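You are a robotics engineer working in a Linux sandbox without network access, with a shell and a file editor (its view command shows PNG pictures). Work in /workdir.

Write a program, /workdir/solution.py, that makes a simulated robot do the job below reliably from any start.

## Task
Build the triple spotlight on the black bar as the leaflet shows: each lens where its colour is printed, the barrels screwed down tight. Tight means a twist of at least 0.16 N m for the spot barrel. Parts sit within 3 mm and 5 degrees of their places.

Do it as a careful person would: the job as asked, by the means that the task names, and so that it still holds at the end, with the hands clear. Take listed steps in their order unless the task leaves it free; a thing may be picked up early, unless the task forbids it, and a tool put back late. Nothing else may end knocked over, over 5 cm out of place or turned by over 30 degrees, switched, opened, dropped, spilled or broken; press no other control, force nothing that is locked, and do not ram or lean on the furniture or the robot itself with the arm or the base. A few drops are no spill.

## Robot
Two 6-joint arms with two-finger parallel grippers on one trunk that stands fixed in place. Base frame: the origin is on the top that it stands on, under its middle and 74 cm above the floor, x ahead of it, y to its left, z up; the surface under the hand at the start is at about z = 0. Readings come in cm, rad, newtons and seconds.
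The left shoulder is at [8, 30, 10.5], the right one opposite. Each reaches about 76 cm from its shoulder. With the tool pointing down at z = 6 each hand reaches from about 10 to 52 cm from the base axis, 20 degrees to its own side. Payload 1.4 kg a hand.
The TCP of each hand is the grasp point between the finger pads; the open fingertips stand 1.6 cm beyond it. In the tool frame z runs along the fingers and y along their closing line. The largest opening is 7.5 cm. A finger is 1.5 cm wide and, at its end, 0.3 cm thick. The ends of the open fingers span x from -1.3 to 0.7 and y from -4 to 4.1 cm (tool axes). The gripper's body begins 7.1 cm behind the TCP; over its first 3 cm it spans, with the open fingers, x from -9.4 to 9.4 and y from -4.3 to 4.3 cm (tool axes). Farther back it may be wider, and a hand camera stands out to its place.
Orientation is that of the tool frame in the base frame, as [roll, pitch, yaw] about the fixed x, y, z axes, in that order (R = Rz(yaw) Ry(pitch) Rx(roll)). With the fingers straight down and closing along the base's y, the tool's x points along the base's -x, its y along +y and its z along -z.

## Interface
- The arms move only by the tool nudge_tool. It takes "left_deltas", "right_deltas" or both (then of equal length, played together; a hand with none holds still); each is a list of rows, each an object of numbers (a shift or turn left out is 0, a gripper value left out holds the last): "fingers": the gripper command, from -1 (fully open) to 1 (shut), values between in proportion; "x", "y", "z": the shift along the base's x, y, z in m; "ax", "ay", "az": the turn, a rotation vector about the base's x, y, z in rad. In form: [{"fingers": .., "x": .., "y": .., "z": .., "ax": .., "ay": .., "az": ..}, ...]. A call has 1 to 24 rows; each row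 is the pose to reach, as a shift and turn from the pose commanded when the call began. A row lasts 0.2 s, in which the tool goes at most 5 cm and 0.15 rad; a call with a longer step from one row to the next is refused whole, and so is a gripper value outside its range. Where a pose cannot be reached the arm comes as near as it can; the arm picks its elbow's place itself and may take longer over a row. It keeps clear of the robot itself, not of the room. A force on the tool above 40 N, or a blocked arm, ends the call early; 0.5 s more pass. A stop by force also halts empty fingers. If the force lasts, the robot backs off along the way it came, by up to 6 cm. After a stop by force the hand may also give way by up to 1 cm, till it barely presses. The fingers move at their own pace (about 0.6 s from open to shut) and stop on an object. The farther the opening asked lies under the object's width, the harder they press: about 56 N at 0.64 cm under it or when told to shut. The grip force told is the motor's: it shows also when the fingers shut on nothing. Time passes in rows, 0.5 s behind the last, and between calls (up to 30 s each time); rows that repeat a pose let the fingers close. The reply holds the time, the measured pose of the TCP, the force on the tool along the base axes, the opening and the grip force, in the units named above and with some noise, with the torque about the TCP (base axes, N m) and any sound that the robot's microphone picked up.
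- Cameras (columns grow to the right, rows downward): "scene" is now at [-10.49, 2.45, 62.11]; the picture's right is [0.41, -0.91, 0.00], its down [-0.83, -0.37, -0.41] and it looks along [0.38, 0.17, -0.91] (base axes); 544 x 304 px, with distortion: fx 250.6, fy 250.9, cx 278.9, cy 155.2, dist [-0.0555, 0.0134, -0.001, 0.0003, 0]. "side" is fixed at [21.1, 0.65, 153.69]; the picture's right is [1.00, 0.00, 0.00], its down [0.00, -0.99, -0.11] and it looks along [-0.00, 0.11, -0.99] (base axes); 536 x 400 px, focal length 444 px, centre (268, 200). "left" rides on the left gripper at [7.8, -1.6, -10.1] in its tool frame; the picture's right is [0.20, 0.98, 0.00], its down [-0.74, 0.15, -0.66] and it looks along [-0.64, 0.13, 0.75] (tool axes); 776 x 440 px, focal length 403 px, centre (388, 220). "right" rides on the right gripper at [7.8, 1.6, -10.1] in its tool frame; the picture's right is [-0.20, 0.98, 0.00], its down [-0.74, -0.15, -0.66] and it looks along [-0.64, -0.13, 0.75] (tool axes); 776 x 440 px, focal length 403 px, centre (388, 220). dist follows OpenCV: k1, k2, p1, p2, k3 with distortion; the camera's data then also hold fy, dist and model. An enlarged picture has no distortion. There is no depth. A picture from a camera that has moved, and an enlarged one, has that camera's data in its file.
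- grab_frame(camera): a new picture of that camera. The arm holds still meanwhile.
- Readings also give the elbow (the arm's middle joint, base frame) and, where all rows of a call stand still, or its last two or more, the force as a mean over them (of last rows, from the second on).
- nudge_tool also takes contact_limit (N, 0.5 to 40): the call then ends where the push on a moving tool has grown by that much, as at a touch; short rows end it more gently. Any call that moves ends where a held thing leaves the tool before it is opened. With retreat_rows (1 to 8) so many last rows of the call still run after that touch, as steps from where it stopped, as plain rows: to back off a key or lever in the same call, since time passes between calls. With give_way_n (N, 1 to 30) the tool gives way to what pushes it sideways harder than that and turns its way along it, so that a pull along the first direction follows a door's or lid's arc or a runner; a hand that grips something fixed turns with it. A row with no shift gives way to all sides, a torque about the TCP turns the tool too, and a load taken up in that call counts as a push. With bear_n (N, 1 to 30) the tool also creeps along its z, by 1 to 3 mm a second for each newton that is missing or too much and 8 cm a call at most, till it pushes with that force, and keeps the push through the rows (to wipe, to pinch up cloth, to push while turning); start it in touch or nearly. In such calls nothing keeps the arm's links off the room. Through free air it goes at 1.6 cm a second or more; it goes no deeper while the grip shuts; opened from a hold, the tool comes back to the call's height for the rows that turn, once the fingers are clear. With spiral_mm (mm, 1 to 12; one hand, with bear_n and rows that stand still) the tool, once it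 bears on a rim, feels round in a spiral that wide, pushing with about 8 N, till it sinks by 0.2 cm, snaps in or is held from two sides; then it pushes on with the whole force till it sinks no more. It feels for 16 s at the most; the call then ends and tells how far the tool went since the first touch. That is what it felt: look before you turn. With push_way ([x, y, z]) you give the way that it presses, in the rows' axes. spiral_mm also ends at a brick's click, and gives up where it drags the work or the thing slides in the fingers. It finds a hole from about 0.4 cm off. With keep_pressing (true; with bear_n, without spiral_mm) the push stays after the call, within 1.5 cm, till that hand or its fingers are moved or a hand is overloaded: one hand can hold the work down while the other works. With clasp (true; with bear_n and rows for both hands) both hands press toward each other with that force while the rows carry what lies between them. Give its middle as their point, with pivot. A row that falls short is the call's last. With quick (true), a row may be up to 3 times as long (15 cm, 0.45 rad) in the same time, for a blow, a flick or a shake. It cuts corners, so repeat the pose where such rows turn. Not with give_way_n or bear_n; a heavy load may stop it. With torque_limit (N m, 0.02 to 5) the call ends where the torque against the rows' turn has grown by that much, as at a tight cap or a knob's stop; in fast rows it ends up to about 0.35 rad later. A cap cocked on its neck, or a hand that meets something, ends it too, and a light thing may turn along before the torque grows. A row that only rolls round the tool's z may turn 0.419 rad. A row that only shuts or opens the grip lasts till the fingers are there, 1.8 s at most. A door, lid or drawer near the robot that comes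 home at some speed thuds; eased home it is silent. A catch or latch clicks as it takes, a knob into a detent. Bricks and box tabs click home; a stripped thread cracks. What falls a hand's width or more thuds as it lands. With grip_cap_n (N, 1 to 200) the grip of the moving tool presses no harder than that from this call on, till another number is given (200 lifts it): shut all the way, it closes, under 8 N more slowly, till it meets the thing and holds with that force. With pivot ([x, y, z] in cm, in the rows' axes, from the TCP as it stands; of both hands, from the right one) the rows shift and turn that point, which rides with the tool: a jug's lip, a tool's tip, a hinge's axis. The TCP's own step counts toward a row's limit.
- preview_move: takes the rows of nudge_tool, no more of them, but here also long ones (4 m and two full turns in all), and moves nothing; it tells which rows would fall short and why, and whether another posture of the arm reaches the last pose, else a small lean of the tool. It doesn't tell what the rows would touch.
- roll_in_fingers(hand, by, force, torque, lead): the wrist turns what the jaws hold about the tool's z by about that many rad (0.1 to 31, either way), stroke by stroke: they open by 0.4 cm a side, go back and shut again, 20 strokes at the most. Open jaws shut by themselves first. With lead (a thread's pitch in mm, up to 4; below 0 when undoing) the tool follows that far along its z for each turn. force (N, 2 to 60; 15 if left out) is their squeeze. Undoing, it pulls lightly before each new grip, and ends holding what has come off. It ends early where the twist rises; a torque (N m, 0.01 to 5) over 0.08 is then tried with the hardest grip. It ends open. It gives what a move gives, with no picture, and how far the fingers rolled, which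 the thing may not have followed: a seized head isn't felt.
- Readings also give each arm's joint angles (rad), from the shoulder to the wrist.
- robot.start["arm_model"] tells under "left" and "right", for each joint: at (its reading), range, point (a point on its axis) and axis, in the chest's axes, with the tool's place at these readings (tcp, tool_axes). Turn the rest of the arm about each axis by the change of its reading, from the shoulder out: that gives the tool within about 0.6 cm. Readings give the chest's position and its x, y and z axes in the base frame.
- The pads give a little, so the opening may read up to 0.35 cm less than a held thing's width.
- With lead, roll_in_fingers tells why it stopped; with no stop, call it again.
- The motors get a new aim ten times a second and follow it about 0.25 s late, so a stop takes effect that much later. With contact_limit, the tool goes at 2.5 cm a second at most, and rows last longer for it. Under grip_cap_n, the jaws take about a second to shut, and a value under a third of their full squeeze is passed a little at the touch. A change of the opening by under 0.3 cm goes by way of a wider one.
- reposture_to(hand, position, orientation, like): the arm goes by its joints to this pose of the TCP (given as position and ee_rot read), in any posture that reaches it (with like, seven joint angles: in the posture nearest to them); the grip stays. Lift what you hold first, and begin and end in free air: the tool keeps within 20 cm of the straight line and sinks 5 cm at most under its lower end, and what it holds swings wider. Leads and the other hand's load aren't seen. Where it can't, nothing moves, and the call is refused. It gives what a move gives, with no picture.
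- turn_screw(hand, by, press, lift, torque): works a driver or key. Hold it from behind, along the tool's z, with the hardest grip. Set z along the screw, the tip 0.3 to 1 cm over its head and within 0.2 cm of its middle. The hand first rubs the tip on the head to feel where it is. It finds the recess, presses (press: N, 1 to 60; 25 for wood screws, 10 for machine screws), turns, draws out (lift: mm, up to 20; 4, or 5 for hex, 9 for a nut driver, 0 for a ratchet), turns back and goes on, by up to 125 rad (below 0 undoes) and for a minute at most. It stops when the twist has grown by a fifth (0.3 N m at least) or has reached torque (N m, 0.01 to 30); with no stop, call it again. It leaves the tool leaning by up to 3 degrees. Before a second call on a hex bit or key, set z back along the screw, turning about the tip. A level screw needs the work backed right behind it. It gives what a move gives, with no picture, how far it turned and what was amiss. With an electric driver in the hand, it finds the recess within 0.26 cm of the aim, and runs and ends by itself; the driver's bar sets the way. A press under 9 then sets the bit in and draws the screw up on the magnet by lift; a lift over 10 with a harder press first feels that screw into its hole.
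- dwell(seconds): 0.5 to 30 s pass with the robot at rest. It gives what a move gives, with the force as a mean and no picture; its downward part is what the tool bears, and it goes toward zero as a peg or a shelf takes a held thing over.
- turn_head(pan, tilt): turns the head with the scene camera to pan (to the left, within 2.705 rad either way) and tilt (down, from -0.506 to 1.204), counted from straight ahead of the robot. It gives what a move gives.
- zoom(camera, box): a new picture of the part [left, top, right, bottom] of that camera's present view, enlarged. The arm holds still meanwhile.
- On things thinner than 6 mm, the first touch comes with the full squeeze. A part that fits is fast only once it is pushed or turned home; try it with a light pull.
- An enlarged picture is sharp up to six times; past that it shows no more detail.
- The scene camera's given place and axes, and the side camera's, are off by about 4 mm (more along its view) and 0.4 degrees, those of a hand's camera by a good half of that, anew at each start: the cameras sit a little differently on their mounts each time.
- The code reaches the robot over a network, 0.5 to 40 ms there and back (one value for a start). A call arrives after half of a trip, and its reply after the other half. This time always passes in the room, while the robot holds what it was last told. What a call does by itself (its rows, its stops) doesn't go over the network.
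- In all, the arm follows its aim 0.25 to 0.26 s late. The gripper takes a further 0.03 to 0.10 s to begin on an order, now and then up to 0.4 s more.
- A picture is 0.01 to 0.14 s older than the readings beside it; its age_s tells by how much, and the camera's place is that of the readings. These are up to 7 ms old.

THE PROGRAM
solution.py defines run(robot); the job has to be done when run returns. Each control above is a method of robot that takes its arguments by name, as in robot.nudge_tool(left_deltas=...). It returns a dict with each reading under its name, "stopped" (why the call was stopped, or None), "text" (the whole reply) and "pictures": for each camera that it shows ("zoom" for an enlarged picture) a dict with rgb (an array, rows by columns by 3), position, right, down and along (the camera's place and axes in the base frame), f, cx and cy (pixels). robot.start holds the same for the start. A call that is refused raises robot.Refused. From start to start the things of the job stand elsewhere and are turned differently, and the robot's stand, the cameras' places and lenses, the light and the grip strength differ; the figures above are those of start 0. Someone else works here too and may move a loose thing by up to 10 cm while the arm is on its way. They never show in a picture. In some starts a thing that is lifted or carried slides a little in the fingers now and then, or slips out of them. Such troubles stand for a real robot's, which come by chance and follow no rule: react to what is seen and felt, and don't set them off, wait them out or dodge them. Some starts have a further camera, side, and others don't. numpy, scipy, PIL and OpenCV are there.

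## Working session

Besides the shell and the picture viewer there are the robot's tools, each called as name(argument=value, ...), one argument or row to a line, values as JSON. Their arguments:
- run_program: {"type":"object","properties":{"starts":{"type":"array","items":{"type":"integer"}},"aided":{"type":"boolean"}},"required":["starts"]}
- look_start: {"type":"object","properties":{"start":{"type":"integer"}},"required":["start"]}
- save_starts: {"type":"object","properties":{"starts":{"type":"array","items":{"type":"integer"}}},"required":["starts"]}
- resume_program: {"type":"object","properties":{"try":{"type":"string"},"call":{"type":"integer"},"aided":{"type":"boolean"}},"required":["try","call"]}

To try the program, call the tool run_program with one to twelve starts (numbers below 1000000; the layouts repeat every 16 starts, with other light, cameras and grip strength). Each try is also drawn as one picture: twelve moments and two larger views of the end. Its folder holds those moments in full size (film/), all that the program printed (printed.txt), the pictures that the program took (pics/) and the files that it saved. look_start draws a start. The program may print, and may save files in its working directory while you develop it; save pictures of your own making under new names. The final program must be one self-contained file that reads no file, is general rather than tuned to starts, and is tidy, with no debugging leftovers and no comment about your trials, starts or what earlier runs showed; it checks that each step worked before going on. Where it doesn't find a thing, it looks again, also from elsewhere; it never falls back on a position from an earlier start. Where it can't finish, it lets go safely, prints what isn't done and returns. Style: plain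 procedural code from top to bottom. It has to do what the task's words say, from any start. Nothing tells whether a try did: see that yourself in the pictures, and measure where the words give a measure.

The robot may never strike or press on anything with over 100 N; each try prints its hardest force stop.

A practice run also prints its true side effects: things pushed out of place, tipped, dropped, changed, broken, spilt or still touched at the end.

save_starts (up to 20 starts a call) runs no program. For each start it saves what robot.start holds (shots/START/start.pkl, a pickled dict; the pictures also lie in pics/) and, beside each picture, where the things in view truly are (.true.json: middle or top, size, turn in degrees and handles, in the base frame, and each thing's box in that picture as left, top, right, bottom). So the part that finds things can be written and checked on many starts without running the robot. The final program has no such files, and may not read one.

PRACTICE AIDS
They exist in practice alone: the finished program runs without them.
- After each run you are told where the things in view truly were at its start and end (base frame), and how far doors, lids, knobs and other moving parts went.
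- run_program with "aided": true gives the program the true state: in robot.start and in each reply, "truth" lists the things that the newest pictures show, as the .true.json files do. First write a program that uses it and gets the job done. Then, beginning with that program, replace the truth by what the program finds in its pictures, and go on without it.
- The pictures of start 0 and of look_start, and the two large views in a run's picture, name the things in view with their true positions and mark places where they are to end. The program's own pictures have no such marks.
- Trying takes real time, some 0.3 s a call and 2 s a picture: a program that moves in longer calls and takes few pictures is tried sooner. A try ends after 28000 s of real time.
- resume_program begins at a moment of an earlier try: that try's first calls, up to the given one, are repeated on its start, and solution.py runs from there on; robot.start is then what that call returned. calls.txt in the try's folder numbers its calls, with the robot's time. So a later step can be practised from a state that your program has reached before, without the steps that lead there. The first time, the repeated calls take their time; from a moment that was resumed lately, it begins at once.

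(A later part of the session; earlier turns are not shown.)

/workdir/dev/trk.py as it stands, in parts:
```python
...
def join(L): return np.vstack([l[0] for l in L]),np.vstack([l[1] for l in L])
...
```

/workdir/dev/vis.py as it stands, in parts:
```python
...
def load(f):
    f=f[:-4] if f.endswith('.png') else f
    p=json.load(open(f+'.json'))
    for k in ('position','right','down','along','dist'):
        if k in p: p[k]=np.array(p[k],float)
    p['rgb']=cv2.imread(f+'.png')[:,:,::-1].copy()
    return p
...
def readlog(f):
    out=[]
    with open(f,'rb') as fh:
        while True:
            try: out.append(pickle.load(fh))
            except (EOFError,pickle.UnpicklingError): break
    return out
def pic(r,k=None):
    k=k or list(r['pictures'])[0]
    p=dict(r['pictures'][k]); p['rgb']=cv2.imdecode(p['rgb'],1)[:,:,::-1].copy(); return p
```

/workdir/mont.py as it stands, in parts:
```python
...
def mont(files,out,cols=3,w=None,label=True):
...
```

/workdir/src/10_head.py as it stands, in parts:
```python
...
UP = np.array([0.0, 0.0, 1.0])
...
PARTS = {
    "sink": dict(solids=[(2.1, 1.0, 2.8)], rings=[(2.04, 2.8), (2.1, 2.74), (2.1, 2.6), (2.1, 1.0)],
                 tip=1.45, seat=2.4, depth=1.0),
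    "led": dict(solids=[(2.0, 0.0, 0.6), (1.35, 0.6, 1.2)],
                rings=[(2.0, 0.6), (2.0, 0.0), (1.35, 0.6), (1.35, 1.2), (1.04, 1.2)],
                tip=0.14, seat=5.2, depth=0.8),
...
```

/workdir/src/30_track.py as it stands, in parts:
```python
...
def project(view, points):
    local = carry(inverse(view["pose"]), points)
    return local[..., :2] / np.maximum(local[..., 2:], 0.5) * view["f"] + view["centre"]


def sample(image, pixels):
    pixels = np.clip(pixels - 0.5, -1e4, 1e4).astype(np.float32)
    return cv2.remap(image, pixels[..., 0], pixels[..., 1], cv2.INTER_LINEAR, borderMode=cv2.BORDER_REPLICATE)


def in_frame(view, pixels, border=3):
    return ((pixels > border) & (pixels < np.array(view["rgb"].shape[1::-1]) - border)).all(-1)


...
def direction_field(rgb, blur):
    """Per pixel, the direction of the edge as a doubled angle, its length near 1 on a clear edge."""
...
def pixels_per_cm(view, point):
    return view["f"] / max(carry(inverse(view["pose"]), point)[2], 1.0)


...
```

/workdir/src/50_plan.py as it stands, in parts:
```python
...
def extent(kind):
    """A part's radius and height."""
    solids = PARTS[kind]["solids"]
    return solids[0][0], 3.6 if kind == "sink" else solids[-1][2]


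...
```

run_program(
  starts=[28,29,30,31],
  aided=true,
)

```text
start 28: the program ran to its end; ended at 38 s after 40 calls; force stops 0; side effects: none; picture: runs/019_start28/film.png
truly, at the start (base frame, cm): ceiling bar middle [30.2, 3.6, 1.7], turned -83.0 degrees; heat sink middle [40.5, 43.6, 1.8], turned -80.0 degrees; led module middle [9.2, 15.4, 0.6], turned -141.0 degrees; reflector cup middle [37.9, 32.5, 1.2], turned 90.0 degrees; amber lens middle [37.0, -31.2, 0.6], turned -106.0 degrees; heat sink middle [55.7, 38.7, 1.8], turned -114.0 degrees; led module middle [15.2, 55.6, 0.6], turned 97.0 degrees; reflector cup middle [41.6, 10.5, 1.2], turned 171.0 degrees; white lens middle [44.4, -15.2, 0.6], turned 159.0 degrees; heat sink middle [30.5, 26.8, 1.8], turned -53.0 degrees; led module middle [26.4, 40.4, 0.6], turned -100.0 degrees; reflector cup middle [40.7, 23.9, 1.2], turned -164.0 degrees; blue lens middle [41.6, -5.2, 0.6], turned -25.0 degrees; spot barrel middle [52.9, -26.4, 3.5], turned -3.0 degrees; spot barrel middle [27.2, -21.7, 3.5], turned -154.0 degrees; spot barrel middle [12.8, -4.0, 3.5], turned 9.0 degrees
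truly, at the end (base frame, cm): ceiling bar middle [30.2, 3.6, 1.7], turned -83.0 degrees; heat sink middle [40.5, 43.6, 1.8], turned -80.0 degrees; led module middle [9.2, 15.4, 0.6], turned -141.0 degrees; reflector cup middle [37.9, 32.5, 1.2], turned 90.0 degrees; amber lens middle [37.0, -31.2, 0.6], turned -106.0 degrees; heat sink middle [55.7, 38.7, 1.8], turned -114.0 degrees; led module middle [15.2, 55.6, 0.6], turned 97.0 degrees; reflector cup middle [41.6, 10.5, 1.2], turned 171.0 degrees; white lens middle [44.4, -15.2, 0.6], turned 159.0 degrees; heat sink middle [30.5, 26.8, 1.8], turned -53.0 degrees; led module middle [26.4, 40.4, 0.6], turned -100.0 degrees; reflector cup middle [40.7, 23.9, 1.2], turned -164.0 degrees; blue lens middle [41.6, -5.2, 0.6], turned -25.0 degrees; spot barrel middle [52.9, -26.4, 3.5], turned -3.0 degrees; spot barrel middle [27.2, -21.7, 3.5], turned -154.0 degrees; spot barrel middle [12.8, -4.0, 3.5], turned 9.0 degrees

start 29: the program ran to its end; ended at 40 s after 40 calls; force stops 0; side effects: none; picture: runs/019_start29/film.png
truly, at the start (base frame, cm): ceiling bar middle [33.6, -18.8, 1.7], turned -90.0 degrees; heat sink middle [32.4, 15.2, 1.8], turned 96.0 degrees; led module middle [43.1, -7.5, 0.6], turned -139.0 degrees; reflector cup middle [17.6, 23.8, 1.2], turned 13.0 degrees; heat sink middle [38.9, 5.3, 1.8], turned 22.0 degrees; led module middle [22.1, -12.4, 0.6], turned -109.0 degrees; reflector cup middle [23.1, -3.5, 1.2], turned -87.0 degrees; white lens middle [24.2, -55.3, 0.6], turned -115.0 degrees; heat sink middle [12.5, 8.7, 1.8], turned 82.0 degrees; led module middle [51.7, 13.3, 0.6], turned -2.0 degrees; reflector cup middle [32.8, 23.3, 1.2],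 turned 28.0 degrees; blue lens middle [37.7, -56.9, 0.6], turned -100.0 degrees; spot barrel middle [35.4, -42.6, 3.5], turned 51.0 degrees; spot barrel middle [15.2, -49.5, 3.5], turned -87.0 degrees; spot barrel middle [43.6, -25.6, 3.5], turned -91.0 degrees; leaflet middle [61.6, -16.6, 13.3], turned -95.0 degrees
truly, at the end (base frame, cm): ceiling bar middle [33.6, -18.8, 1.7], turned -90.0 degrees; heat sink middle [32.4, 15.2, 1.8], turned 96.0 degrees; led module middle [43.1, -7.5, 0.6], turned -139.0 degrees; reflector cup middle [17.6, 23.8, 1.2], turned 13.0 degrees; heat sink middle [38.9, 5.3, 1.8], turned 22.0 degrees; led module middle [22.1, -12.4, 0.6], turned -109.0 degrees; reflector cup middle [23.1, -3.5, 1.2], turned -87.0 degrees; white lens middle [24.2, -55.3, 0.6], turned -115.0 degrees; heat sink middle [12.5, 8.7, 1.8], turned 82.0 degrees; led module middle [51.7, 13.3, 0.6], turned -2.0 degrees; reflector cup middle [32.8, 23.3, 1.2], turned 28.0 degrees; blue lens middle [37.7, -56.9, 0.6], turned -100.0 degrees; spot barrel middle [15.2, -49.5, 3.5], turned -87.0 degrees; spot barrel middle [43.6, -25.6, 3.5], turned -91.0 degrees; strip pack middle [21.5, 58.5, 0.8], turned 3.0 degrees; brown mailer right inner wall middle [21.2, 71.5, 0.2], turned to 0.0 degrees (shut 90.0, open 0.0)
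truly, parts that move: brown mailer right inner wall turns from 90 (shut) to 0 (open) degrees: 0 at the start, 0 to 0 on the way, 0 at the end

start 30: the program ran to its end; ended at 40 s after 40 calls; force stops 0; side effects: none; picture: runs/019_start30/film.png
truly, at the start (base frame, cm): ceiling bar middle [29.6, -17.1, 1.7], turned 91.0 degrees; heat sink middle [43.8, -1.7, 1.8], turned -177.0 degrees; led module middle [10.5, 3.7, 0.6], turned 29.0 degrees; reflector cup middle [32.0, 14.1, 1.2], turned -135.0 degrees; heat sink middle [44.4, 37.8, 1.8], turned -109.0 degrees; led module middle [24.7, 9.0, 0.6], turned -97.0 degrees; reflector cup middle [46.3, 26.9, 1.2], turned 150.0 degrees; white lens middle [48.0, -44.7, 0.6], turned 157.0 degrees; heat sink middle [36.6, 28.6, 1.8], turned -134.0 degrees; led module middle [16.9, 16.6, 0.6], turned 58.0 degrees; reflector cup middle [21.2, 30.4, 1.2], turned -21.0 degrees; blue lens middle [21.6, -54.1, 0.6], turned -10.0 degrees; spot barrel middle [44.7, -54.4, 3.5], turned -21.0 degrees; spot barrel middle [53.7, -34.9, 3.5], turned 1.0 degrees; spot barrel middle [6.9, -14.2, 3.5], turned -48.0 degrees; supply carton middle [64.5, 39.5, 4.5], turned -93.0 degrees
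truly, at the end (base frame, cm): ceiling bar middle [29.6, -17.1, 1.7], turned 91.0 degrees; heat sink middle [43.8, -1.7, 1.8], turned -177.0 degrees; led module middle [10.5, 3.7, 0.6], turned 29.0 degrees; reflector cup middle [32.0, 14.1, 1.2], turned -135.0 degrees; heat sink middle [44.4, 37.8, 1.8], turned -109.0 degrees; led module middle [24.7, 9.0, 0.6], turned -97.0 degrees; reflector cup middle [46.3, 26.9, 1.2], turned 150.0 degrees; white lens middle [48.0, -44.7, 0.6], turned 157.0 degrees; heat sink middle [36.6, 28.6, 1.8], turned -134.0 degrees; led module middle [16.9, 16.6, 0.6], turned 58.0 degrees; reflector cup middle [21.2, 30.4, 1.2], turned -21.0 degrees; blue lens middle [21.6, -54.1, 0.6], turned -10.0 degrees; spot barrel middle [44.7, -54.4, 3.5], turned -21.0 degrees; spot barrel middle [6.9, -14.2, 3.5], turned -48.0 degrees; strip pack middle [21.5, 68.5, 0.8], turned 3.0 degrees; brown mailer right front ear middle [12.0, 89.9, 0.2], turned to -0.0 degrees (shut 90.0, open 0.0)
truly, parts that move: brown mailer right front ear turns from 90 (shut) to 0 (open) degrees: -0 at the start, -0 to -0 on the way, -0 at the end

start 31: the program ran to its end; ended at 39 s after 40 calls; force stops 0; side effects: none; picture: runs/019_start31/film.png
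truly, at the start (base frame, cm): ceiling bar middle [32.0, -8.4, 1.7], turned -89.0 degrees; heat sink middle [29.4, 27.4, 1.8], turned -66.0 degrees; led module middle [38.6, 20.4, 0.6], turned 11.0 degrees; reflector cup middle [38.0, 32.7, 1.2], turned -120.0 degrees; amber lens middle [15.8, -47.6, 0.6], turned 144.0 degrees; heat sink middle [12.9, -0.5, 1.8], turned -128.0 degrees; led module middle [47.0, -4.7, 0.6], turned -74.0 degrees; reflector cup middle [28.8, 41.7, 1.2], turned -16.0 degrees; white lens middle [19.5, -24.2, 0.6], turned -80.0 degrees; heat sink middle [47.3, 29.8, 1.8], turned -165.0 degrees; led module middle [27.9, 13.4, 0.6], turned 141.0 degrees; reflector cup middle [47.2, 41.2, 1.2], turned 157.0 degrees; blue lens middle [43.7, -22.9, 0.6], turned 123.0 degrees; spot barrel middle [32.3, -30.7, 3.5], turned 54.0 degrees; spot barrel middle [12.4, -15.3, 3.5], turned 1.0 degrees; spot barrel middle [42.2, -13.2, 3.5], turned 85.0 degrees
truly, at the end (base frame, cm): ceiling bar middle [32.0, -8.4, 1.7], turned -89.0 degrees; heat sink middle [29.4, 27.4, 1.8], turned -66.0 degrees; led module middle [38.6, 20.4, 0.6], turned 11.0 degrees; reflector cup middle [38.0, 32.7, 1.2], turned -120.0 degrees; amber lens middle [15.8, -47.6, 0.6], turned 144.0 degrees; heat sink middle [12.9, -0.5, 1.8], turned -128.0 degrees; led module middle [47.0, -4.7, 0.6], turned -74.0 degrees; reflector cup middle [28.8, 41.7, 1.2], turned -16.0 degrees; white lens middle [19.5, -24.2, 0.6], turned -80.0 degrees; heat sink middle [47.3, 29.8, 1.8], turned -165.0 degrees; led module middle [27.9, 13.4, 0.6], turned 141.0 degrees; reflector cup middle [47.2, 41.2, 1.2], turned 157.0 degrees; blue lens middle [43.7, -22.9, 0.6], turned 123.0 degrees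; spot barrel middle [32.3, -30.7, 3.5], turned 54.0 degrees; spot barrel middle [12.4, -15.3, 3.5], turned 1.0 degrees; spot barrel middle [42.2, -13.2, 3.5], turned 85.0 degrees
```

```bash
cd /workdir && cat > dev/sv.py <<'E'
import sys; sys.path.insert(0,'/workdir/dev')
import glob, numpy as np, cv2
from vis import readlog, pic
def lib():
    g={}
    exec('\n'.join(open(f).read() for f in sorted(glob.glob('/workdir/src/*.py'))),g); return g
NAMES={'heat sink':'sink','led module':'led','reflector cup':'cup','spot barrel':'barrel'}
def load_survey(d,L):
    log=readlog(d+'/log.pkl'); tiles=[];hands=[];T={}
    for i,(n,k,r) in enumerate(log):
        if n=='zoom':
            p=pic(r); v=dict(rgb=p['rgb'],pose=L['camera_pose'](p),f=p['f'],centre=np.array([p['cx'],p['cy']]),truth=r.get('truth',[]))
            nx=log[i+1] if i+1<len(log) else ('','',{})
            if nx[0]=='note' and nx[1]=='tile': tiles.append(v)
            if nx[0]=='note' and nx[1]=='view': v.update(nx[2]); hands.append(v)
        if n!='note':
            for t in r.get('truth',[]): T[(t['name'],tuple(t['centre']))]=t
    return dict(tiles=tiles,hands=hands,truth=list(T.values()),start=log[0][2])
def dirs(): return sorted(glob.glob('/workdir/runs/018_*')+glob.glob('/workdir/runs/019_*'),key=lambda d:int(d.split('start')[1]))
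E
cat > /tmp/t.py <<'E'
from sv import *
L=lib(); globals().update(L)
out=[]
for d in dirs()[:12]:
    S=load_survey(d,L)
    X,Y=np.meshgrid(np.arange(85,-20,-.3),np.arange(80,-80,-.3),indexing='ij'); P=np.stack([X,Y,0*X],-1)
    M=np.zeros(X.shape+(3,),np.uint8); best=np.full(X.shape,9.)
    for v in S['tiles'][4:]:
        px=project(v,P); r=(np.abs(px/np.array(v['rgb'].shape[1::-1])-.5)).max(-1); ok=(r<.5)&(r<best); M[ok]=sample(v['rgb'],px)[ok]; best[ok]=r[ok]
    out.append(M[:,:,::-1].copy())
sys.path.insert(0,'/workdir'); from mont import mont
mont(out,'/tmp/m.png',3)
E
cd dev && PYTHONPATH=. python3 /tmp/t.py
```

```text
Traceback (most recent call last):
  File "/tmp/t.py", line 1, in <module>
    from sv import *
  File "/workdir/dev/sv.py", line 2, in <module>
    import glob, numpy as np, cv2
ModuleNotFoundError: No module named 'cv2'
```

View /tmp/m.png

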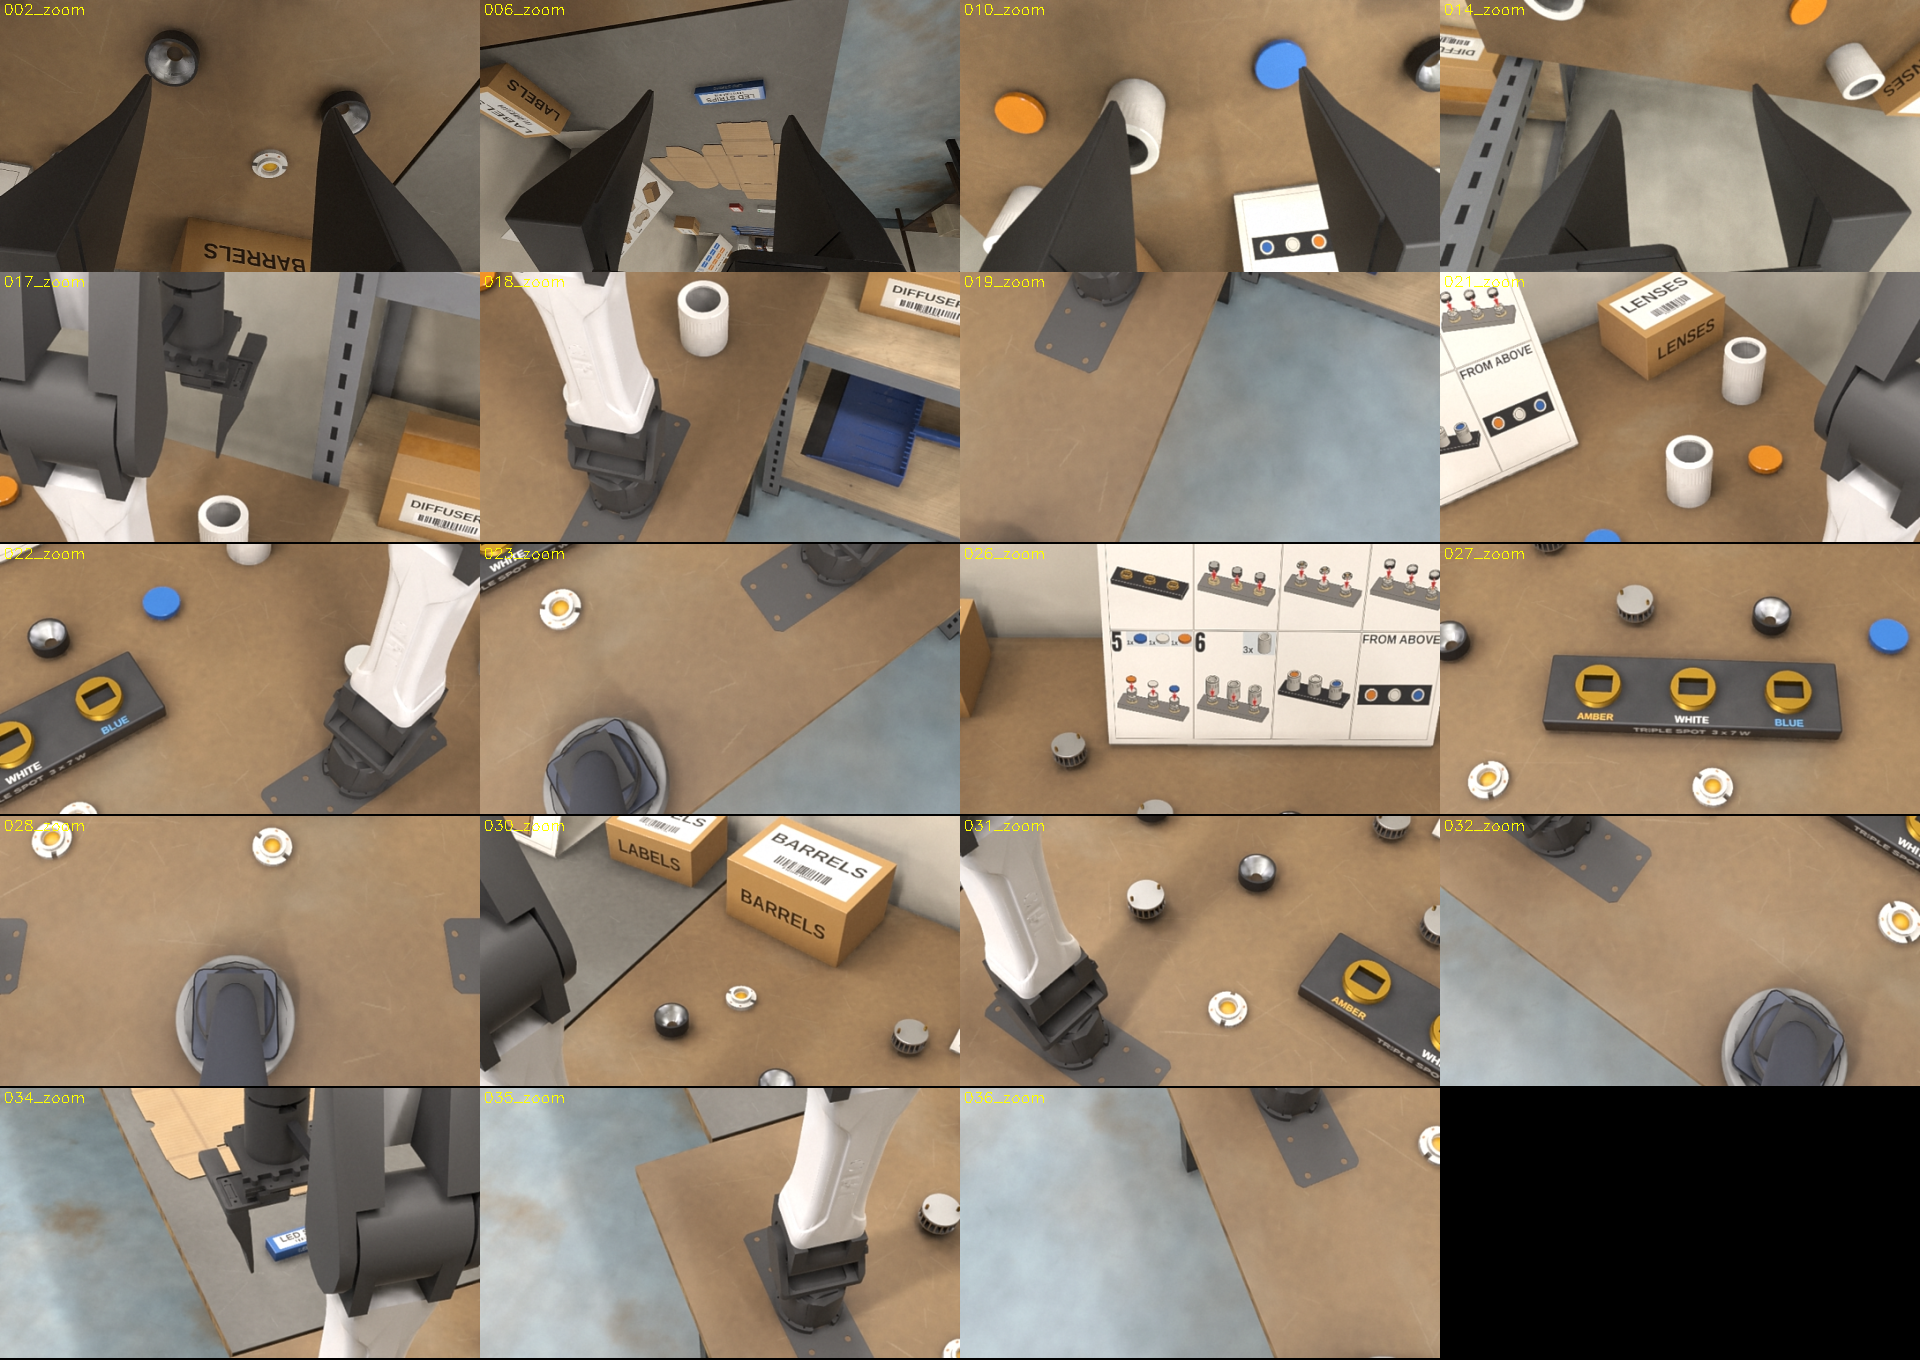

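```bash
cd /workdir/dev && cp /tmp/t.py t1.py && python3 t1.py
```

```text
(no output)
```

View /tmp/m.png

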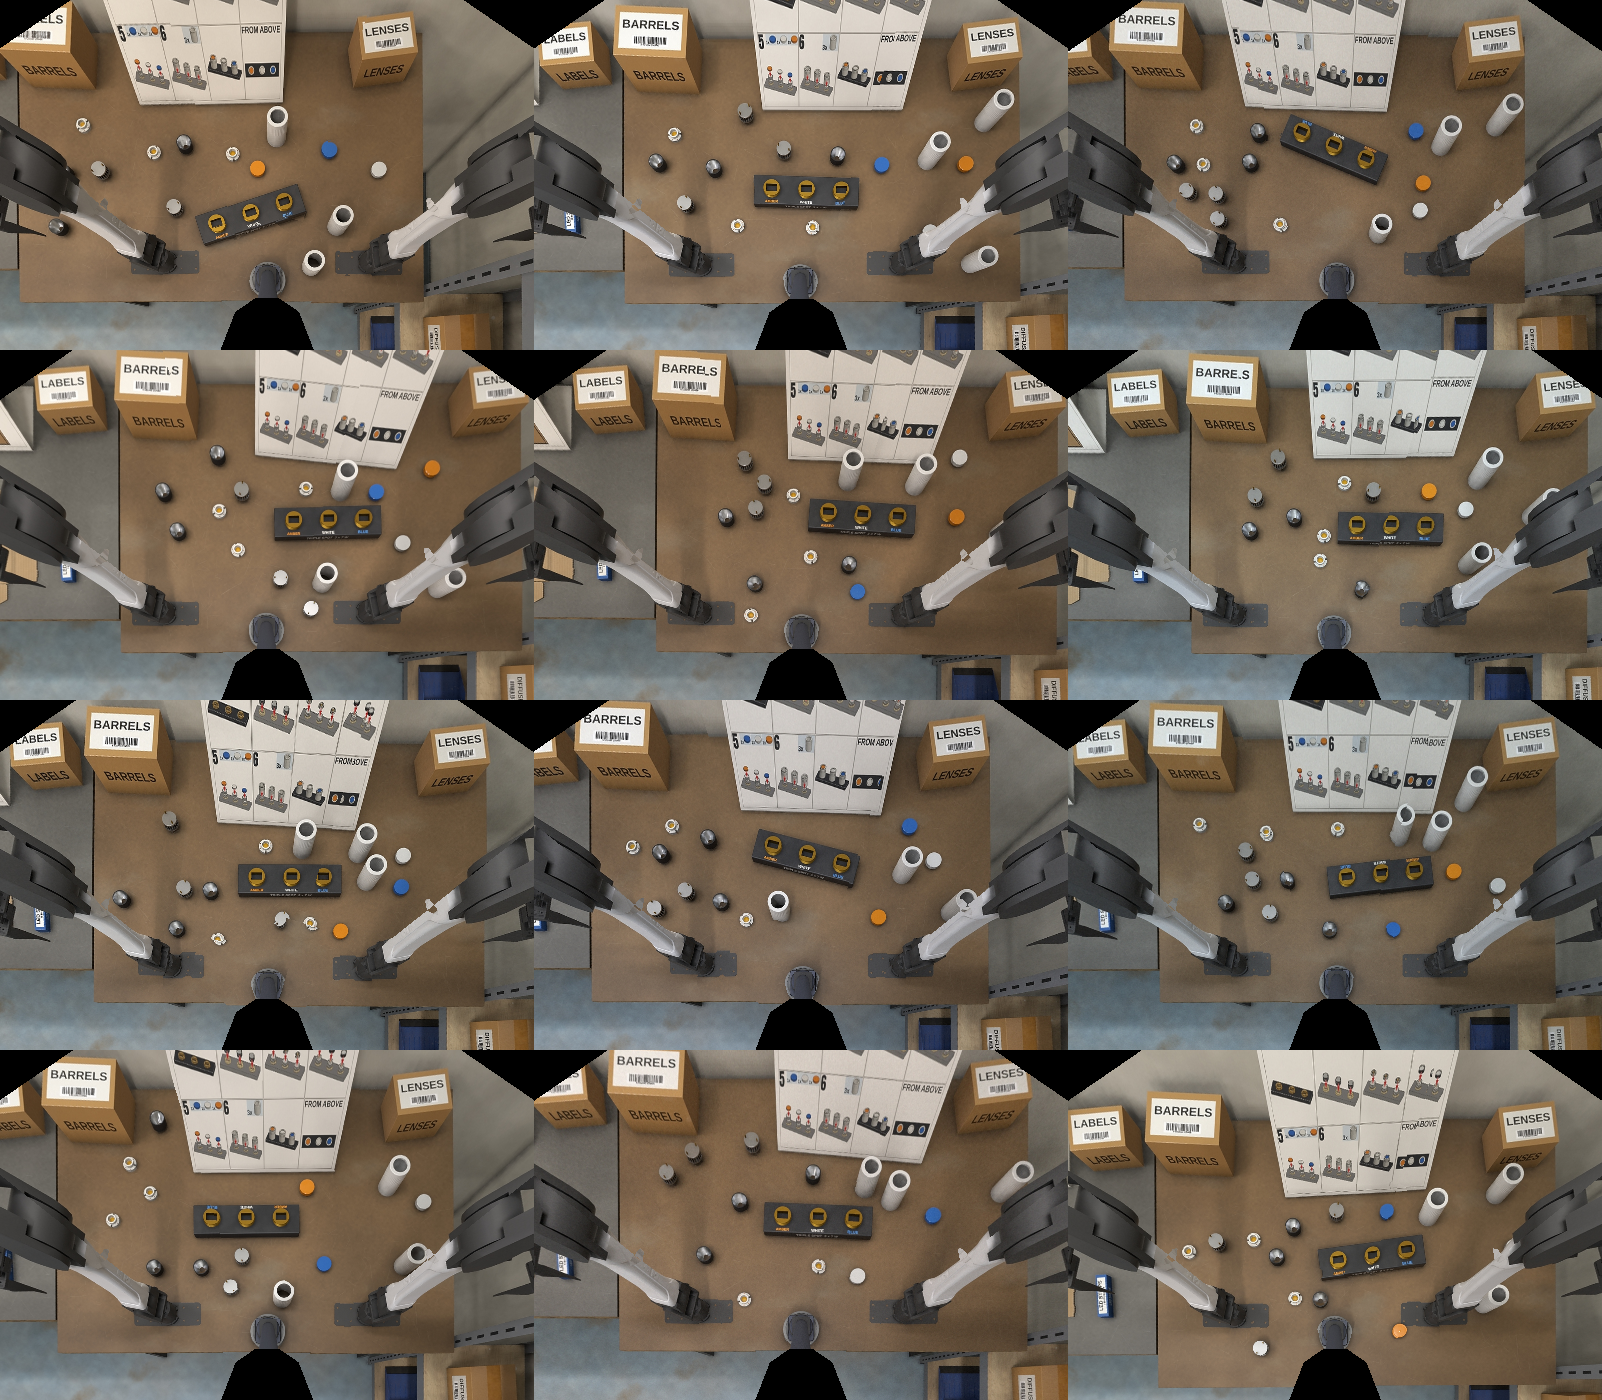

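```bash
cd /workdir/dev && cat > t2.py <<'E'
from sv import *
import pickle
L=lib(); globals().update(L)
D={int(d.split('start')[1]):load_survey(d,L) for d in dirs()}
pickle.dump(D,open('/tmp/surveys.pkl','wb'))
rows={}
for s,S in D.items():
    for t in S['truth']:
        k=NAMES.get(t['name'],t['name'])
        if k not in PARTS and not k.endswith('lens'): continue
        best=None
        for v in S['tiles'][4:]:
            if not any(u['name']==t['name'] and u['centre']==t['centre'] for u in v['truth']): continue
            px=project(v,np.array(t['centre'])); r=np.abs(px/np.array(v['rgb'].shape[1::-1])-.5).max()
            if best is None or r<best[0]: best=(r,v,px)
        if best:
            r,v,px=best; h=int(pixels_per_cm(v,np.array(t['centre']))*(5.5 if k=='barrel' else 3.6))
            rows.setdefault(k,[]).append(cv2.resize(cv2.getRectSubPix(v['rgb'],(2*h,2*h),tuple(px.tolist())),(72,72),interpolation=cv2.INTER_CUBIC)[:,:,::-1])
ims=[]
for k in ('sink','led','cup','barrel'): ims+=rows[k][:48]+[np.zeros((72,72,3),np.uint8)]*(48-len(rows[k][:48]))
for k in ('white lens','amber lens','blue lens'): ims+=rows[k]
sys.path.insert(0,'/workdir'); from mont import mont
mont(ims,'/tmp/m.png',24)
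E
python3 t2.py
```

```text
(no output)
```

View /tmp/m.png

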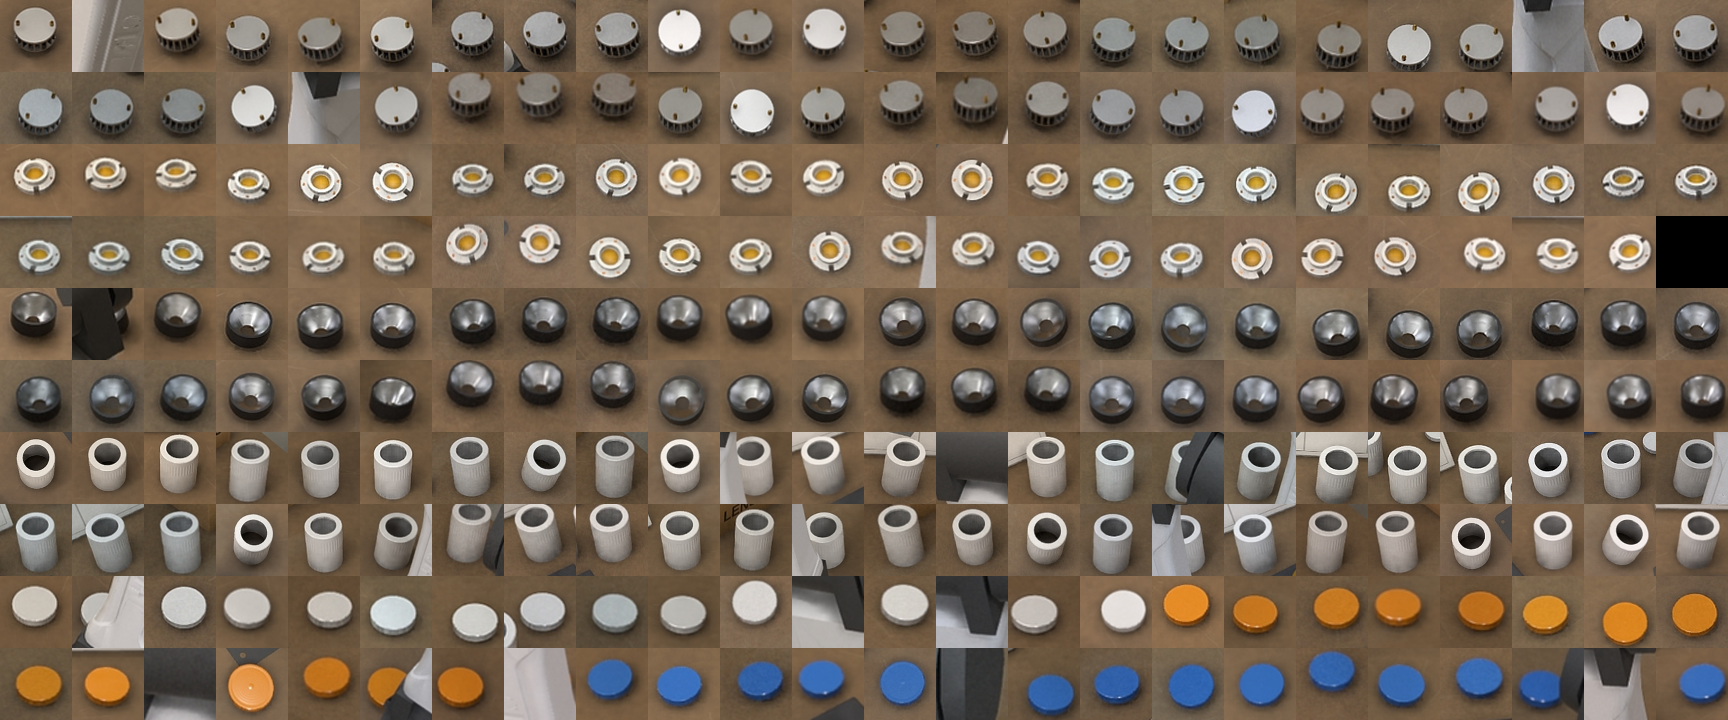

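```bash
cd /workdir/dev && cat > det.py <<'E'
def ground_points(view, pixels, height=0.0):
    """Where the rays through the pixels meet a level plane."""
    rays = np.c_[(pixels - view["centre"]) / view["f"], np.ones(len(pixels))] @ view["pose"][:3, :3].T
    eye = view["pose"][:3, 3]
    return eye + rays * (eye[2] - height) / np.maximum(-rays[:, 2:], 0.3)


def shades(view):
    """Per pixel, how much warmer and lighter than the table it is, as logarithms."""
    if "shades" not in view:
        image = np.log(cv2.GaussianBlur(view["rgb"].astype(np.float32), (0, 0), 1.0) + 8)
        image = np.dstack([image[..., 0] - image[..., 2], image.mean(2)])
        brown = image[::4, ::4][np.abs(image[::4, ::4, 0] - 0.55) < 0.25]
        view["table"] = np.median(brown, axis=0) if len(brown) > 200 else np.array([0.55, 4.7])
        view["shades"] = (image - view["table"]).astype(np.float32)
    return view["shades"]


def ring_centres(view, radius, height, step=0.15):
    """The places where a level circle of that size and height shows, each with its clarity."""
    rows, columns = view["rgb"].shape[:2]
    corners = ground_points(view, np.array([(0, 0), (columns, 0), (0, rows), (columns, rows)], float), height)
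    low, high = np.maximum(corners.min(0)[:2], (-14, -78)), np.minimum(corners.max(0)[:2], (74, 78))
    if (high - low).min() < 6:
        return []
    x, y = np.meshgrid(np.arange(low[0], high[0], step), np.arange(low[1], high[1], step))
    pixels = project(view, np.dstack([x, y, np.full(x.shape, height)]))
    field = direction_field(sample(view["rgb"], pixels), 1.1) * in_frame(view, pixels)[..., None]
    u, v = np.meshgrid(*[np.arange(-3, 3.01, step)] * 2)
    ring = np.exp(-((np.hypot(u, v) - radius) / step) ** 2)
    angle = 2 * np.arctan2(v, u)
    score = sum(cv2.filter2D(field[..., k], -1, ring / ring.sum() * wave(angle), borderType=cv2.BORDER_CONSTANT)
                for k, wave in enumerate((np.cos, np.sin)))
    peaks = (score > 0.2) & (score == cv2.dilate(score, np.ones((9, 9))))
    return list(zip(np.c_[x[peaks], y[peaks], np.zeros(peaks.sum())], score[peaks]))


def probe(view, centre, radius, height, near_side=False):
    """The shades along a level circle, or along the third of it that faces the camera."""
    toward = view["pose"][:2, 3] - centre[:2]
    angles = np.arctan2(toward[1], toward[0]) + np.linspace(-1, 1, 40) * (1.0 if near_side else 3.06)
    points = centre + np.c_[radius * np.cos(angles), radius * np.sin(angles), np.full(40, height)]
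    return sample(shades(view), project(view, points)[None])[0]
E
cat > t3.py <<'E'
from sv import *
import pickle,time
L=lib(); exec(open('det.py').read(),L); globals().update(L)
D=pickle.load(open('/tmp/surveys.pkl','rb'))
FACE=dict(sink=(2.08,2.8),led=(2.0,.6),cup=(2.1,2.3),lens=(2.17,1.15),barrel=(1.93,7.0))
PR=dict(sink=[(.5,2.8,0),(1.1,2.8,0),(1.7,3.1,0),(2.1,1.9,1)],led=[(.4,.7,0),(1.2,1.2,0),(1.7,.6,0)],cup=[(1.3,1.6,0),(2.08,2.3,0),(2.2,1.4,1)],lens=[(.6,1.2,0),(1.3,1.2,0),(1.7,1.2,0),(2.2,.8,1)],barrel=[(1.2,7,0),(2.36,7,0),(2.8,5,1),(2.8,2,1)])
R=[];t0=time.time()
for s,S in D.items():
    T=[(NAMES.get(t['name'],'lens' if t['name'].endswith('lens') else None),t) for t in S['truth']]
    for vi,v in enumerate(S['tiles']+S['hands']):
        shades(v)
        for k,(r,h) in FACE.items():
            for c,sc in ring_centres(v,r,h):
                if not in_frame(v,project(v,c+UP*h)[None],2.0*pixels_per_cm(v,c))[0]: continue
                d=[(np.hypot(*(c[:2]-t['centre'][:2])),kk,t) for kk,t in T if kk]; dd,kk,t=min(d,key=lambda x:x[0])
                F=[probe(v,c,*p) for p in PR[k]]; su=probe(v,c,extent(k)[0]+1.2,0)
                R.append(dict(s=s,vi=vi,hand='tool' in v,k=k,c=c,sc=sc,d=dd,kk=kk,name=t['name'],F=F,su=su))
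    print(s,np.array([v['table'] for v in S['tiles'][4:]+S['hands']]).T.round(2).tolist()) if s in(16,21) else 0
print(time.time()-t0,len(R)); pickle.dump(R,open('/tmp/R.pkl','wb'))
E
python3 t3.py
cat > t4.py <<'E'
import pickle,numpy as np
np.set_printoptions(precision=2,suppress=True,linewidth=200)
R=pickle.load(open('/tmp/R.pkl','rb'))
for hand in (0,1):
  for name in ('heat sink','led module','reflector cup','white lens','amber lens','blue lens','spot barrel'):
    G={}
    for r in R:
        if r['hand']==hand and r['name']==name and r['k']==r['kk'] and r['d']<(4 if hand else 1.8):
            key=(r['s'],r['vi'],tuple(np.round(r['c'][:2]/5)))
            if key not in G or G[key]['sc']<r['sc']: G[key]=r
    G=[g for g in G.values() if g['sc']>.33]; q=lambda a: np.percentile(a,(1,10,50,90,99))
    print(name,hand,len(G),'score',q([g['sc'] for g in G]),'d',q([g['d'] for g in G])[2:],'sur',q([(abs(g['su'][:,0])<.25).mean() for g in G]))
    for i in range(len(G[0]['F'])): print('     warm',q([np.median(g['F'][i][:,0]) for g in G]),'light',q([np.median(g['F'][i][:,1]) for g in G]),'sd',q([np.std(g['F'][i][:,1]) for g in G]))
E
python3 t4.py
```

```text
16 [[0.44999998807907104, 0.5099999904632568, 0.44999998807907104, 0.5699999928474426, 0.5299999713897705, 0.46000000834465027, 0.550000011920929, 0.5299999713897705, 0.44999998807907104, 0.5400000214576721, 0.5, 0.4300000071525574, 0.44999998807907104, 0.44999998807907104, 0.4399999976158142, 0.5, 0.4099999964237213, 0.3499999940395355, 0.33000001311302185], [4.650000095367432, 4.53000020980835, 4.599999904632568, 4.53000020980835, 4.550000190734863, 4.590000152587891, 4.559999942779541, 4.610000133514404, 4.630000114440918, 4.670000076293945, 4.690000057220459, 4.699999809265137, 4.789999961853027, 4.739999771118164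, 4.710000038146973, 4.630000114440918, 4.889999866485596, 4.619999885559082, 4.519999980926514]]
21 [[0.41999998688697815, 0.4000000059604645, 0.33000001311302185, 0.4300000071525574, 0.38999998569488525, 0.33000001311302185, 0.41999998688697815, 0.3799999952316284, 0.33000001311302185, 0.41999998688697815, 0.3700000047683716, 0.33000001311302185, 0.3400000035762787, 0.3499999940395355, 0.3199999928474426, 0.46000000834465027, 0.38999998569488525, 0.4699999988079071, 0.4399999976158142], [4.480000019073486, 4.53000020980835, 4.739999771118164, 4.550000190734863, 4.659999847412109, 4.739999771118164, 4.679999828338623, 4.730000019073486, 4.78000020980835, 4.670000076293945, 4.739999771118164, 4.789999961853027, 5.070000171661377, 4.769999980926514, 4.789999961853027, 4.71999979019165, 4.840000152587891, 4.429999828338623, 4.730000019073486]]
97.49852108955383 50134
heat sink 0 130 score [0.34 0.57 0.7  0.82 0.85] d [0.68 1.45 1.69] sur [0.37 0.68 0.8  0.93 1.  ]
     warm [-0.45 -0.43 -0.39 -0.35 -0.18] light [-0.48  0.27  0.42  0.67  0.77] sd [0.   0.   0.01 0.01 0.47]
     warm [-0.45 -0.43 -0.39 -0.35 -0.18] light [-0.51  0.26  0.41  0.66  0.77] sd [0.01 0.01 0.02 0.1  0.64]
     warm [-0.44 -0.41 -0.37 -0.31 -0.18] light [-0.48  0.22  0.37  0.64  0.76] sd [0.13 0.16 0.2  0.25 0.57]
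     warm [-0.37 -0.3  -0.25 -0.15  0.04] light [-1.11 -0.99 -0.75 -0.35  0.42] sd [0.04 0.15 0.21 0.34 0.63]
led module 0 122 score [0.61 0.68 0.72 0.76 0.78] d [0.68 1.06 1.62] sur [0.76 1.   1.   1.   1.  ]
     warm [0.46 0.65 0.79 0.93 1.  ] light [0.   0.05 0.11 0.18 0.23] sd [0.04 0.08 0.11 0.15 0.18]
     warm [-0.43 -0.41 -0.37 -0.32 -0.32] light [0.61 0.66 0.72 0.78 0.83] sd [0.01 0.02 0.04 0.06 0.08]
     warm [-0.43 -0.41 -0.38 -0.33 -0.32] light [0.57 0.61 0.66 0.72 0.77] sd [0.11 0.15 0.19 0.23 0.26]
reflector cup 0 139 score [0.34 0.53 0.64 0.68 0.69] d [0.68 1.38 1.67] sur [0.51 0.78 0.8  1.   1.  ]
     warm [-0.49 -0.48 -0.44 -0.34 -0.18] light [-1.2  -0.26  0.06  0.24  0.33] sd [0.29 0.33 0.39 0.47 0.67]
     warm [-0.39 -0.36 -0.3  -0.24 -0.09] light [-0.66 -0.49 -0.35 -0.24 -0.15] sd [0.05 0.12 0.22 0.38 0.58]
     warm [-0.29 -0.24 -0.16 -0.05  0.01] light [-1.53 -1.38 -1.2  -0.93 -0.16] sd [0.04 0.08 0.12 0.23 0.3 ]
white lens 0 38 score [0.47 0.72 0.86 0.88 0.88] d [0.62 1.03 1.21] sur [0.35 0.76 0.95 1.   1.  ]
     warm [-0.48 -0.47 -0.44 -0.37 -0.36] light [0.68 0.71 0.78 0.85 0.88] sd [0.   0.   0.   0.01 0.01]
     warm [-0.48 -0.47 -0.44 -0.37 -0.36] light [0.68 0.71 0.78 0.85 0.88] sd [0.   0.   0.01 0.01 0.02]
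     warm [-0.48 -0.47 -0.44 -0.37 -0.36] light [0.69 0.71 0.78 0.84 0.88] sd [0.01 0.01 0.01 0.02 0.03]
     warm [-0.45 -0.42 -0.37 -0.27 -0.23] light [-0.04  0.05  0.22  0.34  0.63] sd [0.03 0.04 0.09 0.15 0.36]
amber lens 0 43 score [0.46 0.73 0.79 0.8  0.83] d [0.76 1.49 1.59] sur [0.64 0.8  0.9  1.   1.  ]
     warm [0.6  1.03 1.21 1.33 1.57] light [-0.08 -0.03  0.06  0.19  0.33] sd [0.   0.01 0.01 0.02 0.05]
     warm [0.61 1.06 1.2  1.34 1.54] light [-0.08 -0.04  0.07  0.19  0.33] sd [0.   0.01 0.01 0.03 0.13]
     warm [0.62 1.01 1.18 1.33 1.52] light [-0.07 -0.02  0.07  0.2   0.32] sd [0.01 0.01 0.02 0.04 0.19]
     warm [0.25 0.83 1.06 1.22 1.29] light [-0.59 -0.55 -0.42 -0.3  -0.18] sd [0.03 0.05 0.09 0.14 0.15]
blue lens 0 44 score [0.63 0.75 0.79 0.81 0.81] d [0.6  1.39 1.73] sur [0.64 0.78 0.88 1.   1.  ]
     warm [-1.62 -1.61 -1.57 -1.53 -1.45] light [-0.02  0.01  0.09  0.19  0.21] sd [0.   0.   0.01 0.01 0.02]
     warm [-1.61 -1.6  -1.57 -1.52 -1.45] light [-0.01  0.02  0.09  0.19  0.21] sd [0.   0.   0.01 0.02 0.02]
     warm [-1.6  -1.59 -1.55 -1.52 -1.45] light [-0.02  0.01  0.09  0.19  0.21] sd [0.   0.01 0.01 0.02 0.04]
     warm [-1.43 -1.35 -1.21 -0.89 -0.6 ] light [-0.54 -0.46 -0.37 -0.3  -0.19] sd [0.02 0.05 0.08 0.11 0.17]
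spot barrel 0 117 score [0.4  0.82 0.87 0.9  0.91] d [0.67 1.28 1.71] sur [0.26 0.42 0.72 0.75 0.75]
     warm [-0.47 -0.46 -0.42 -0.29 -0.22] light [-0.86 -0.64 -0.17  0.03  0.56] sd [0.04 0.08 0.15 0.5  0.54]
     warm [-0.47 -0.46 -0.43 -0.36 -0.34] light [0.54 0.72 0.81 0.93 0.97] sd [0.   0.   0.01 0.06 0.39]
     warm [-0.45 -0.43 -0.4  -0.31 -0.29] light [0.08 0.36 0.54 0.65 0.81] sd [0.03 0.05 0.09 0.17 0.32]
     warm [-0.44 -0.42 -0.39 -0.29 -0.27] light [-0.14  0.14  0.38  0.53  0.82] sd [0.04 0.06 0.12 0.2  0.34]
heat sink 1 28 score [0.33 0.35 0.65 0.77 0.79] d [1.39 2.7  3.58] sur [0.71 0.75 0.78 0.88 0.9 ]
     warm [-0.46 -0.43 -0.39 -0.29 -0.2 ] light [-0.71 -0.43  0.36  0.71  0.96] sd [0.   0.01 0.01 0.56 0.88]
     warm [-0.46 -0.43 -0.38 -0.27 -0.22] light [-0.54 -0.44  0.34  0.71  0.96] sd [0.01 0.02 0.04 0.62 0.9 ]
     warm [-0.45 -0.43 -0.37 -0.19 -0.14] light [-0.56 -0.41  0.33  0.68  0.93] sd [0.15 0.19 0.27 0.61 0.78]
     warm [-0.38 -0.35 -0.25 -0.01  0.01] light [-1.06 -0.94 -0.69 -0.08 -0.01] sd [0.02 0.05 0.27 0.38 0.47]
led module 1 19 score [0.47 0.56 0.7  0.74 0.76] d [1.07 2.   3.37] sur [0.57 0.61 1.   1.   1.  ]
     warm [-0.05  0.25  0.81  0.97  1.01] light [-0.01  0.04  0.18  0.46  0.58] sd [0.04 0.06 0.13 0.22 0.25]
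     warm [-0.42 -0.41 -0.4  -0.35 -0.33] light [0.58 0.62 0.75 0.89 0.92] sd [0.03 0.03 0.05 0.13 0.56]
     warm [-0.43 -0.41 -0.39 -0.35 -0.32] light [0.53 0.6  0.69 0.79 0.9 ] sd [0.13 0.15 0.23 0.29 0.65]
reflector cup 1 29 score [0.38 0.41 0.61 0.66 0.71] d [1.05 2.84 3.35] sur [0.5  0.74 0.78 0.86 1.  ]
     warm [-0.48 -0.47 -0.44 -0.31 -0.06] light [-1.04 -0.34  0.05  0.27  0.32] sd [0.3  0.33 0.38 0.47 0.68]
     warm [-0.43 -0.41 -0.35 -0.14 -0.07] light [-0.69 -0.53 -0.39 -0.16 -0.04] sd [0.07 0.16 0.26 0.4  0.43]
     warm [-0.27 -0.25 -0.19 -0.05 -0.03] light [-1.38 -1.28 -1.13 -0.66  0.12] sd [0.03 0.05 0.14 0.27 0.45]
white lens 1 9 score [0.8  0.81 0.85 0.87 0.88] d [1.44 3.07 3.23] sur [0.85 0.87 1.   1.   1.  ]
     warm [-0.45 -0.45 -0.44 -0.42 -0.41] light [0.64 0.68 0.73 0.77 0.82] sd [0.   0.01 0.01 0.02 0.02]
     warm [-0.45 -0.45 -0.44 -0.42 -0.41] light [0.65 0.69 0.72 0.76 0.82] sd [0.01 0.01 0.02 0.04 0.04]
     warm [-0.45 -0.45 -0.44 -0.42 -0.42] light [0.65 0.69 0.72 0.77 0.83] sd [0.01 0.01 0.02 0.04 0.05]
     warm [-0.39 -0.39 -0.33 -0.26 -0.08] light [-0.26 -0.07  0.18  0.27  0.34] sd [0.05 0.06 0.09 0.19 0.23]
amber lens 1 11 score [0.7  0.7  0.78 0.81 0.81] d [1.14 2.37 2.44] sur [0.08 0.8  1.   1.   1.  ]
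     warm [0.79 0.95 1.11 1.3  1.65] light [-0.11 -0.05  0.08  0.36  0.4 ] sd [0.01 0.01 0.01 0.02 0.03]
     warm [0.75 0.93 1.12 1.31 1.58] light [-0.08 -0.05  0.08  0.38  0.42] sd [0.01 0.01 0.02 0.05 0.07]
     warm [0.75 0.89 1.11 1.32 1.56] light [-0.08 -0.05  0.08  0.39  0.43] sd [0.01 0.01 0.03 0.06 0.07]
     warm [0.18 0.64 0.97 1.39 1.42] light [-0.59 -0.5  -0.39 -0.25 -0.19] sd [0.05 0.05 0.11 0.18 0.19]
blue lens 1 12 score [0.42 0.49 0.77 0.8  0.81] d [1.4  2.32 2.64] sur [0.07 0.66 0.86 1.   1.  ]
     warm [-1.8  -1.59 -1.54 -1.47 -1.45] light [-0.03  0.03  0.19  0.33  0.42] sd [0.   0.01 0.01 0.03 0.38]
     warm [-1.8  -1.58 -1.53 -1.45 -1.43] light [-0.02  0.03  0.19  0.33  0.42] sd [0.01 0.01 0.02 0.26 0.46]
     warm [-1.77 -1.59 -1.53 -1.45 -1.41] light [-0.01  0.05  0.19  0.33  0.41] sd [0.01 0.01 0.02 0.32 0.49]
     warm [-1.42 -1.4  -1.05 -0.81 -0.58] light [-0.58 -0.56 -0.37 -0.28 -0.26] sd [0.04 0.09 0.13 0.19 0.21]
spot barrel 1 33 score [0.34 0.43 0.82 0.88 0.89] d [1.64 3.17 3.79] sur [0.12 0.39 0.7  0.75 0.82]
     warm [-0.64 -0.45 -0.43 -0.32 -0.3 ] light [-0.67 -0.52 -0.2   0.04  0.46] sd [0.09 0.1  0.22 0.37 0.5 ]
     warm [-0.58 -0.45 -0.43 -0.38 -0.13] light [-0.11  0.32  0.83  0.97  1.03] sd [0.02 0.03 0.07 0.62 0.74]
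     warm [-0.59 -0.42 -0.39 -0.27 -0.02] light [-0.1   0.1   0.51  0.63  0.69] sd [0.02 0.07 0.18 0.49 0.7 ]
     warm [-0.58 -0.4  -0.38 -0.25 -0.02] light [-0.05  0.03  0.37  0.51  0.63] sd [0.03 0.07 0.16 0.41 0.72]
```

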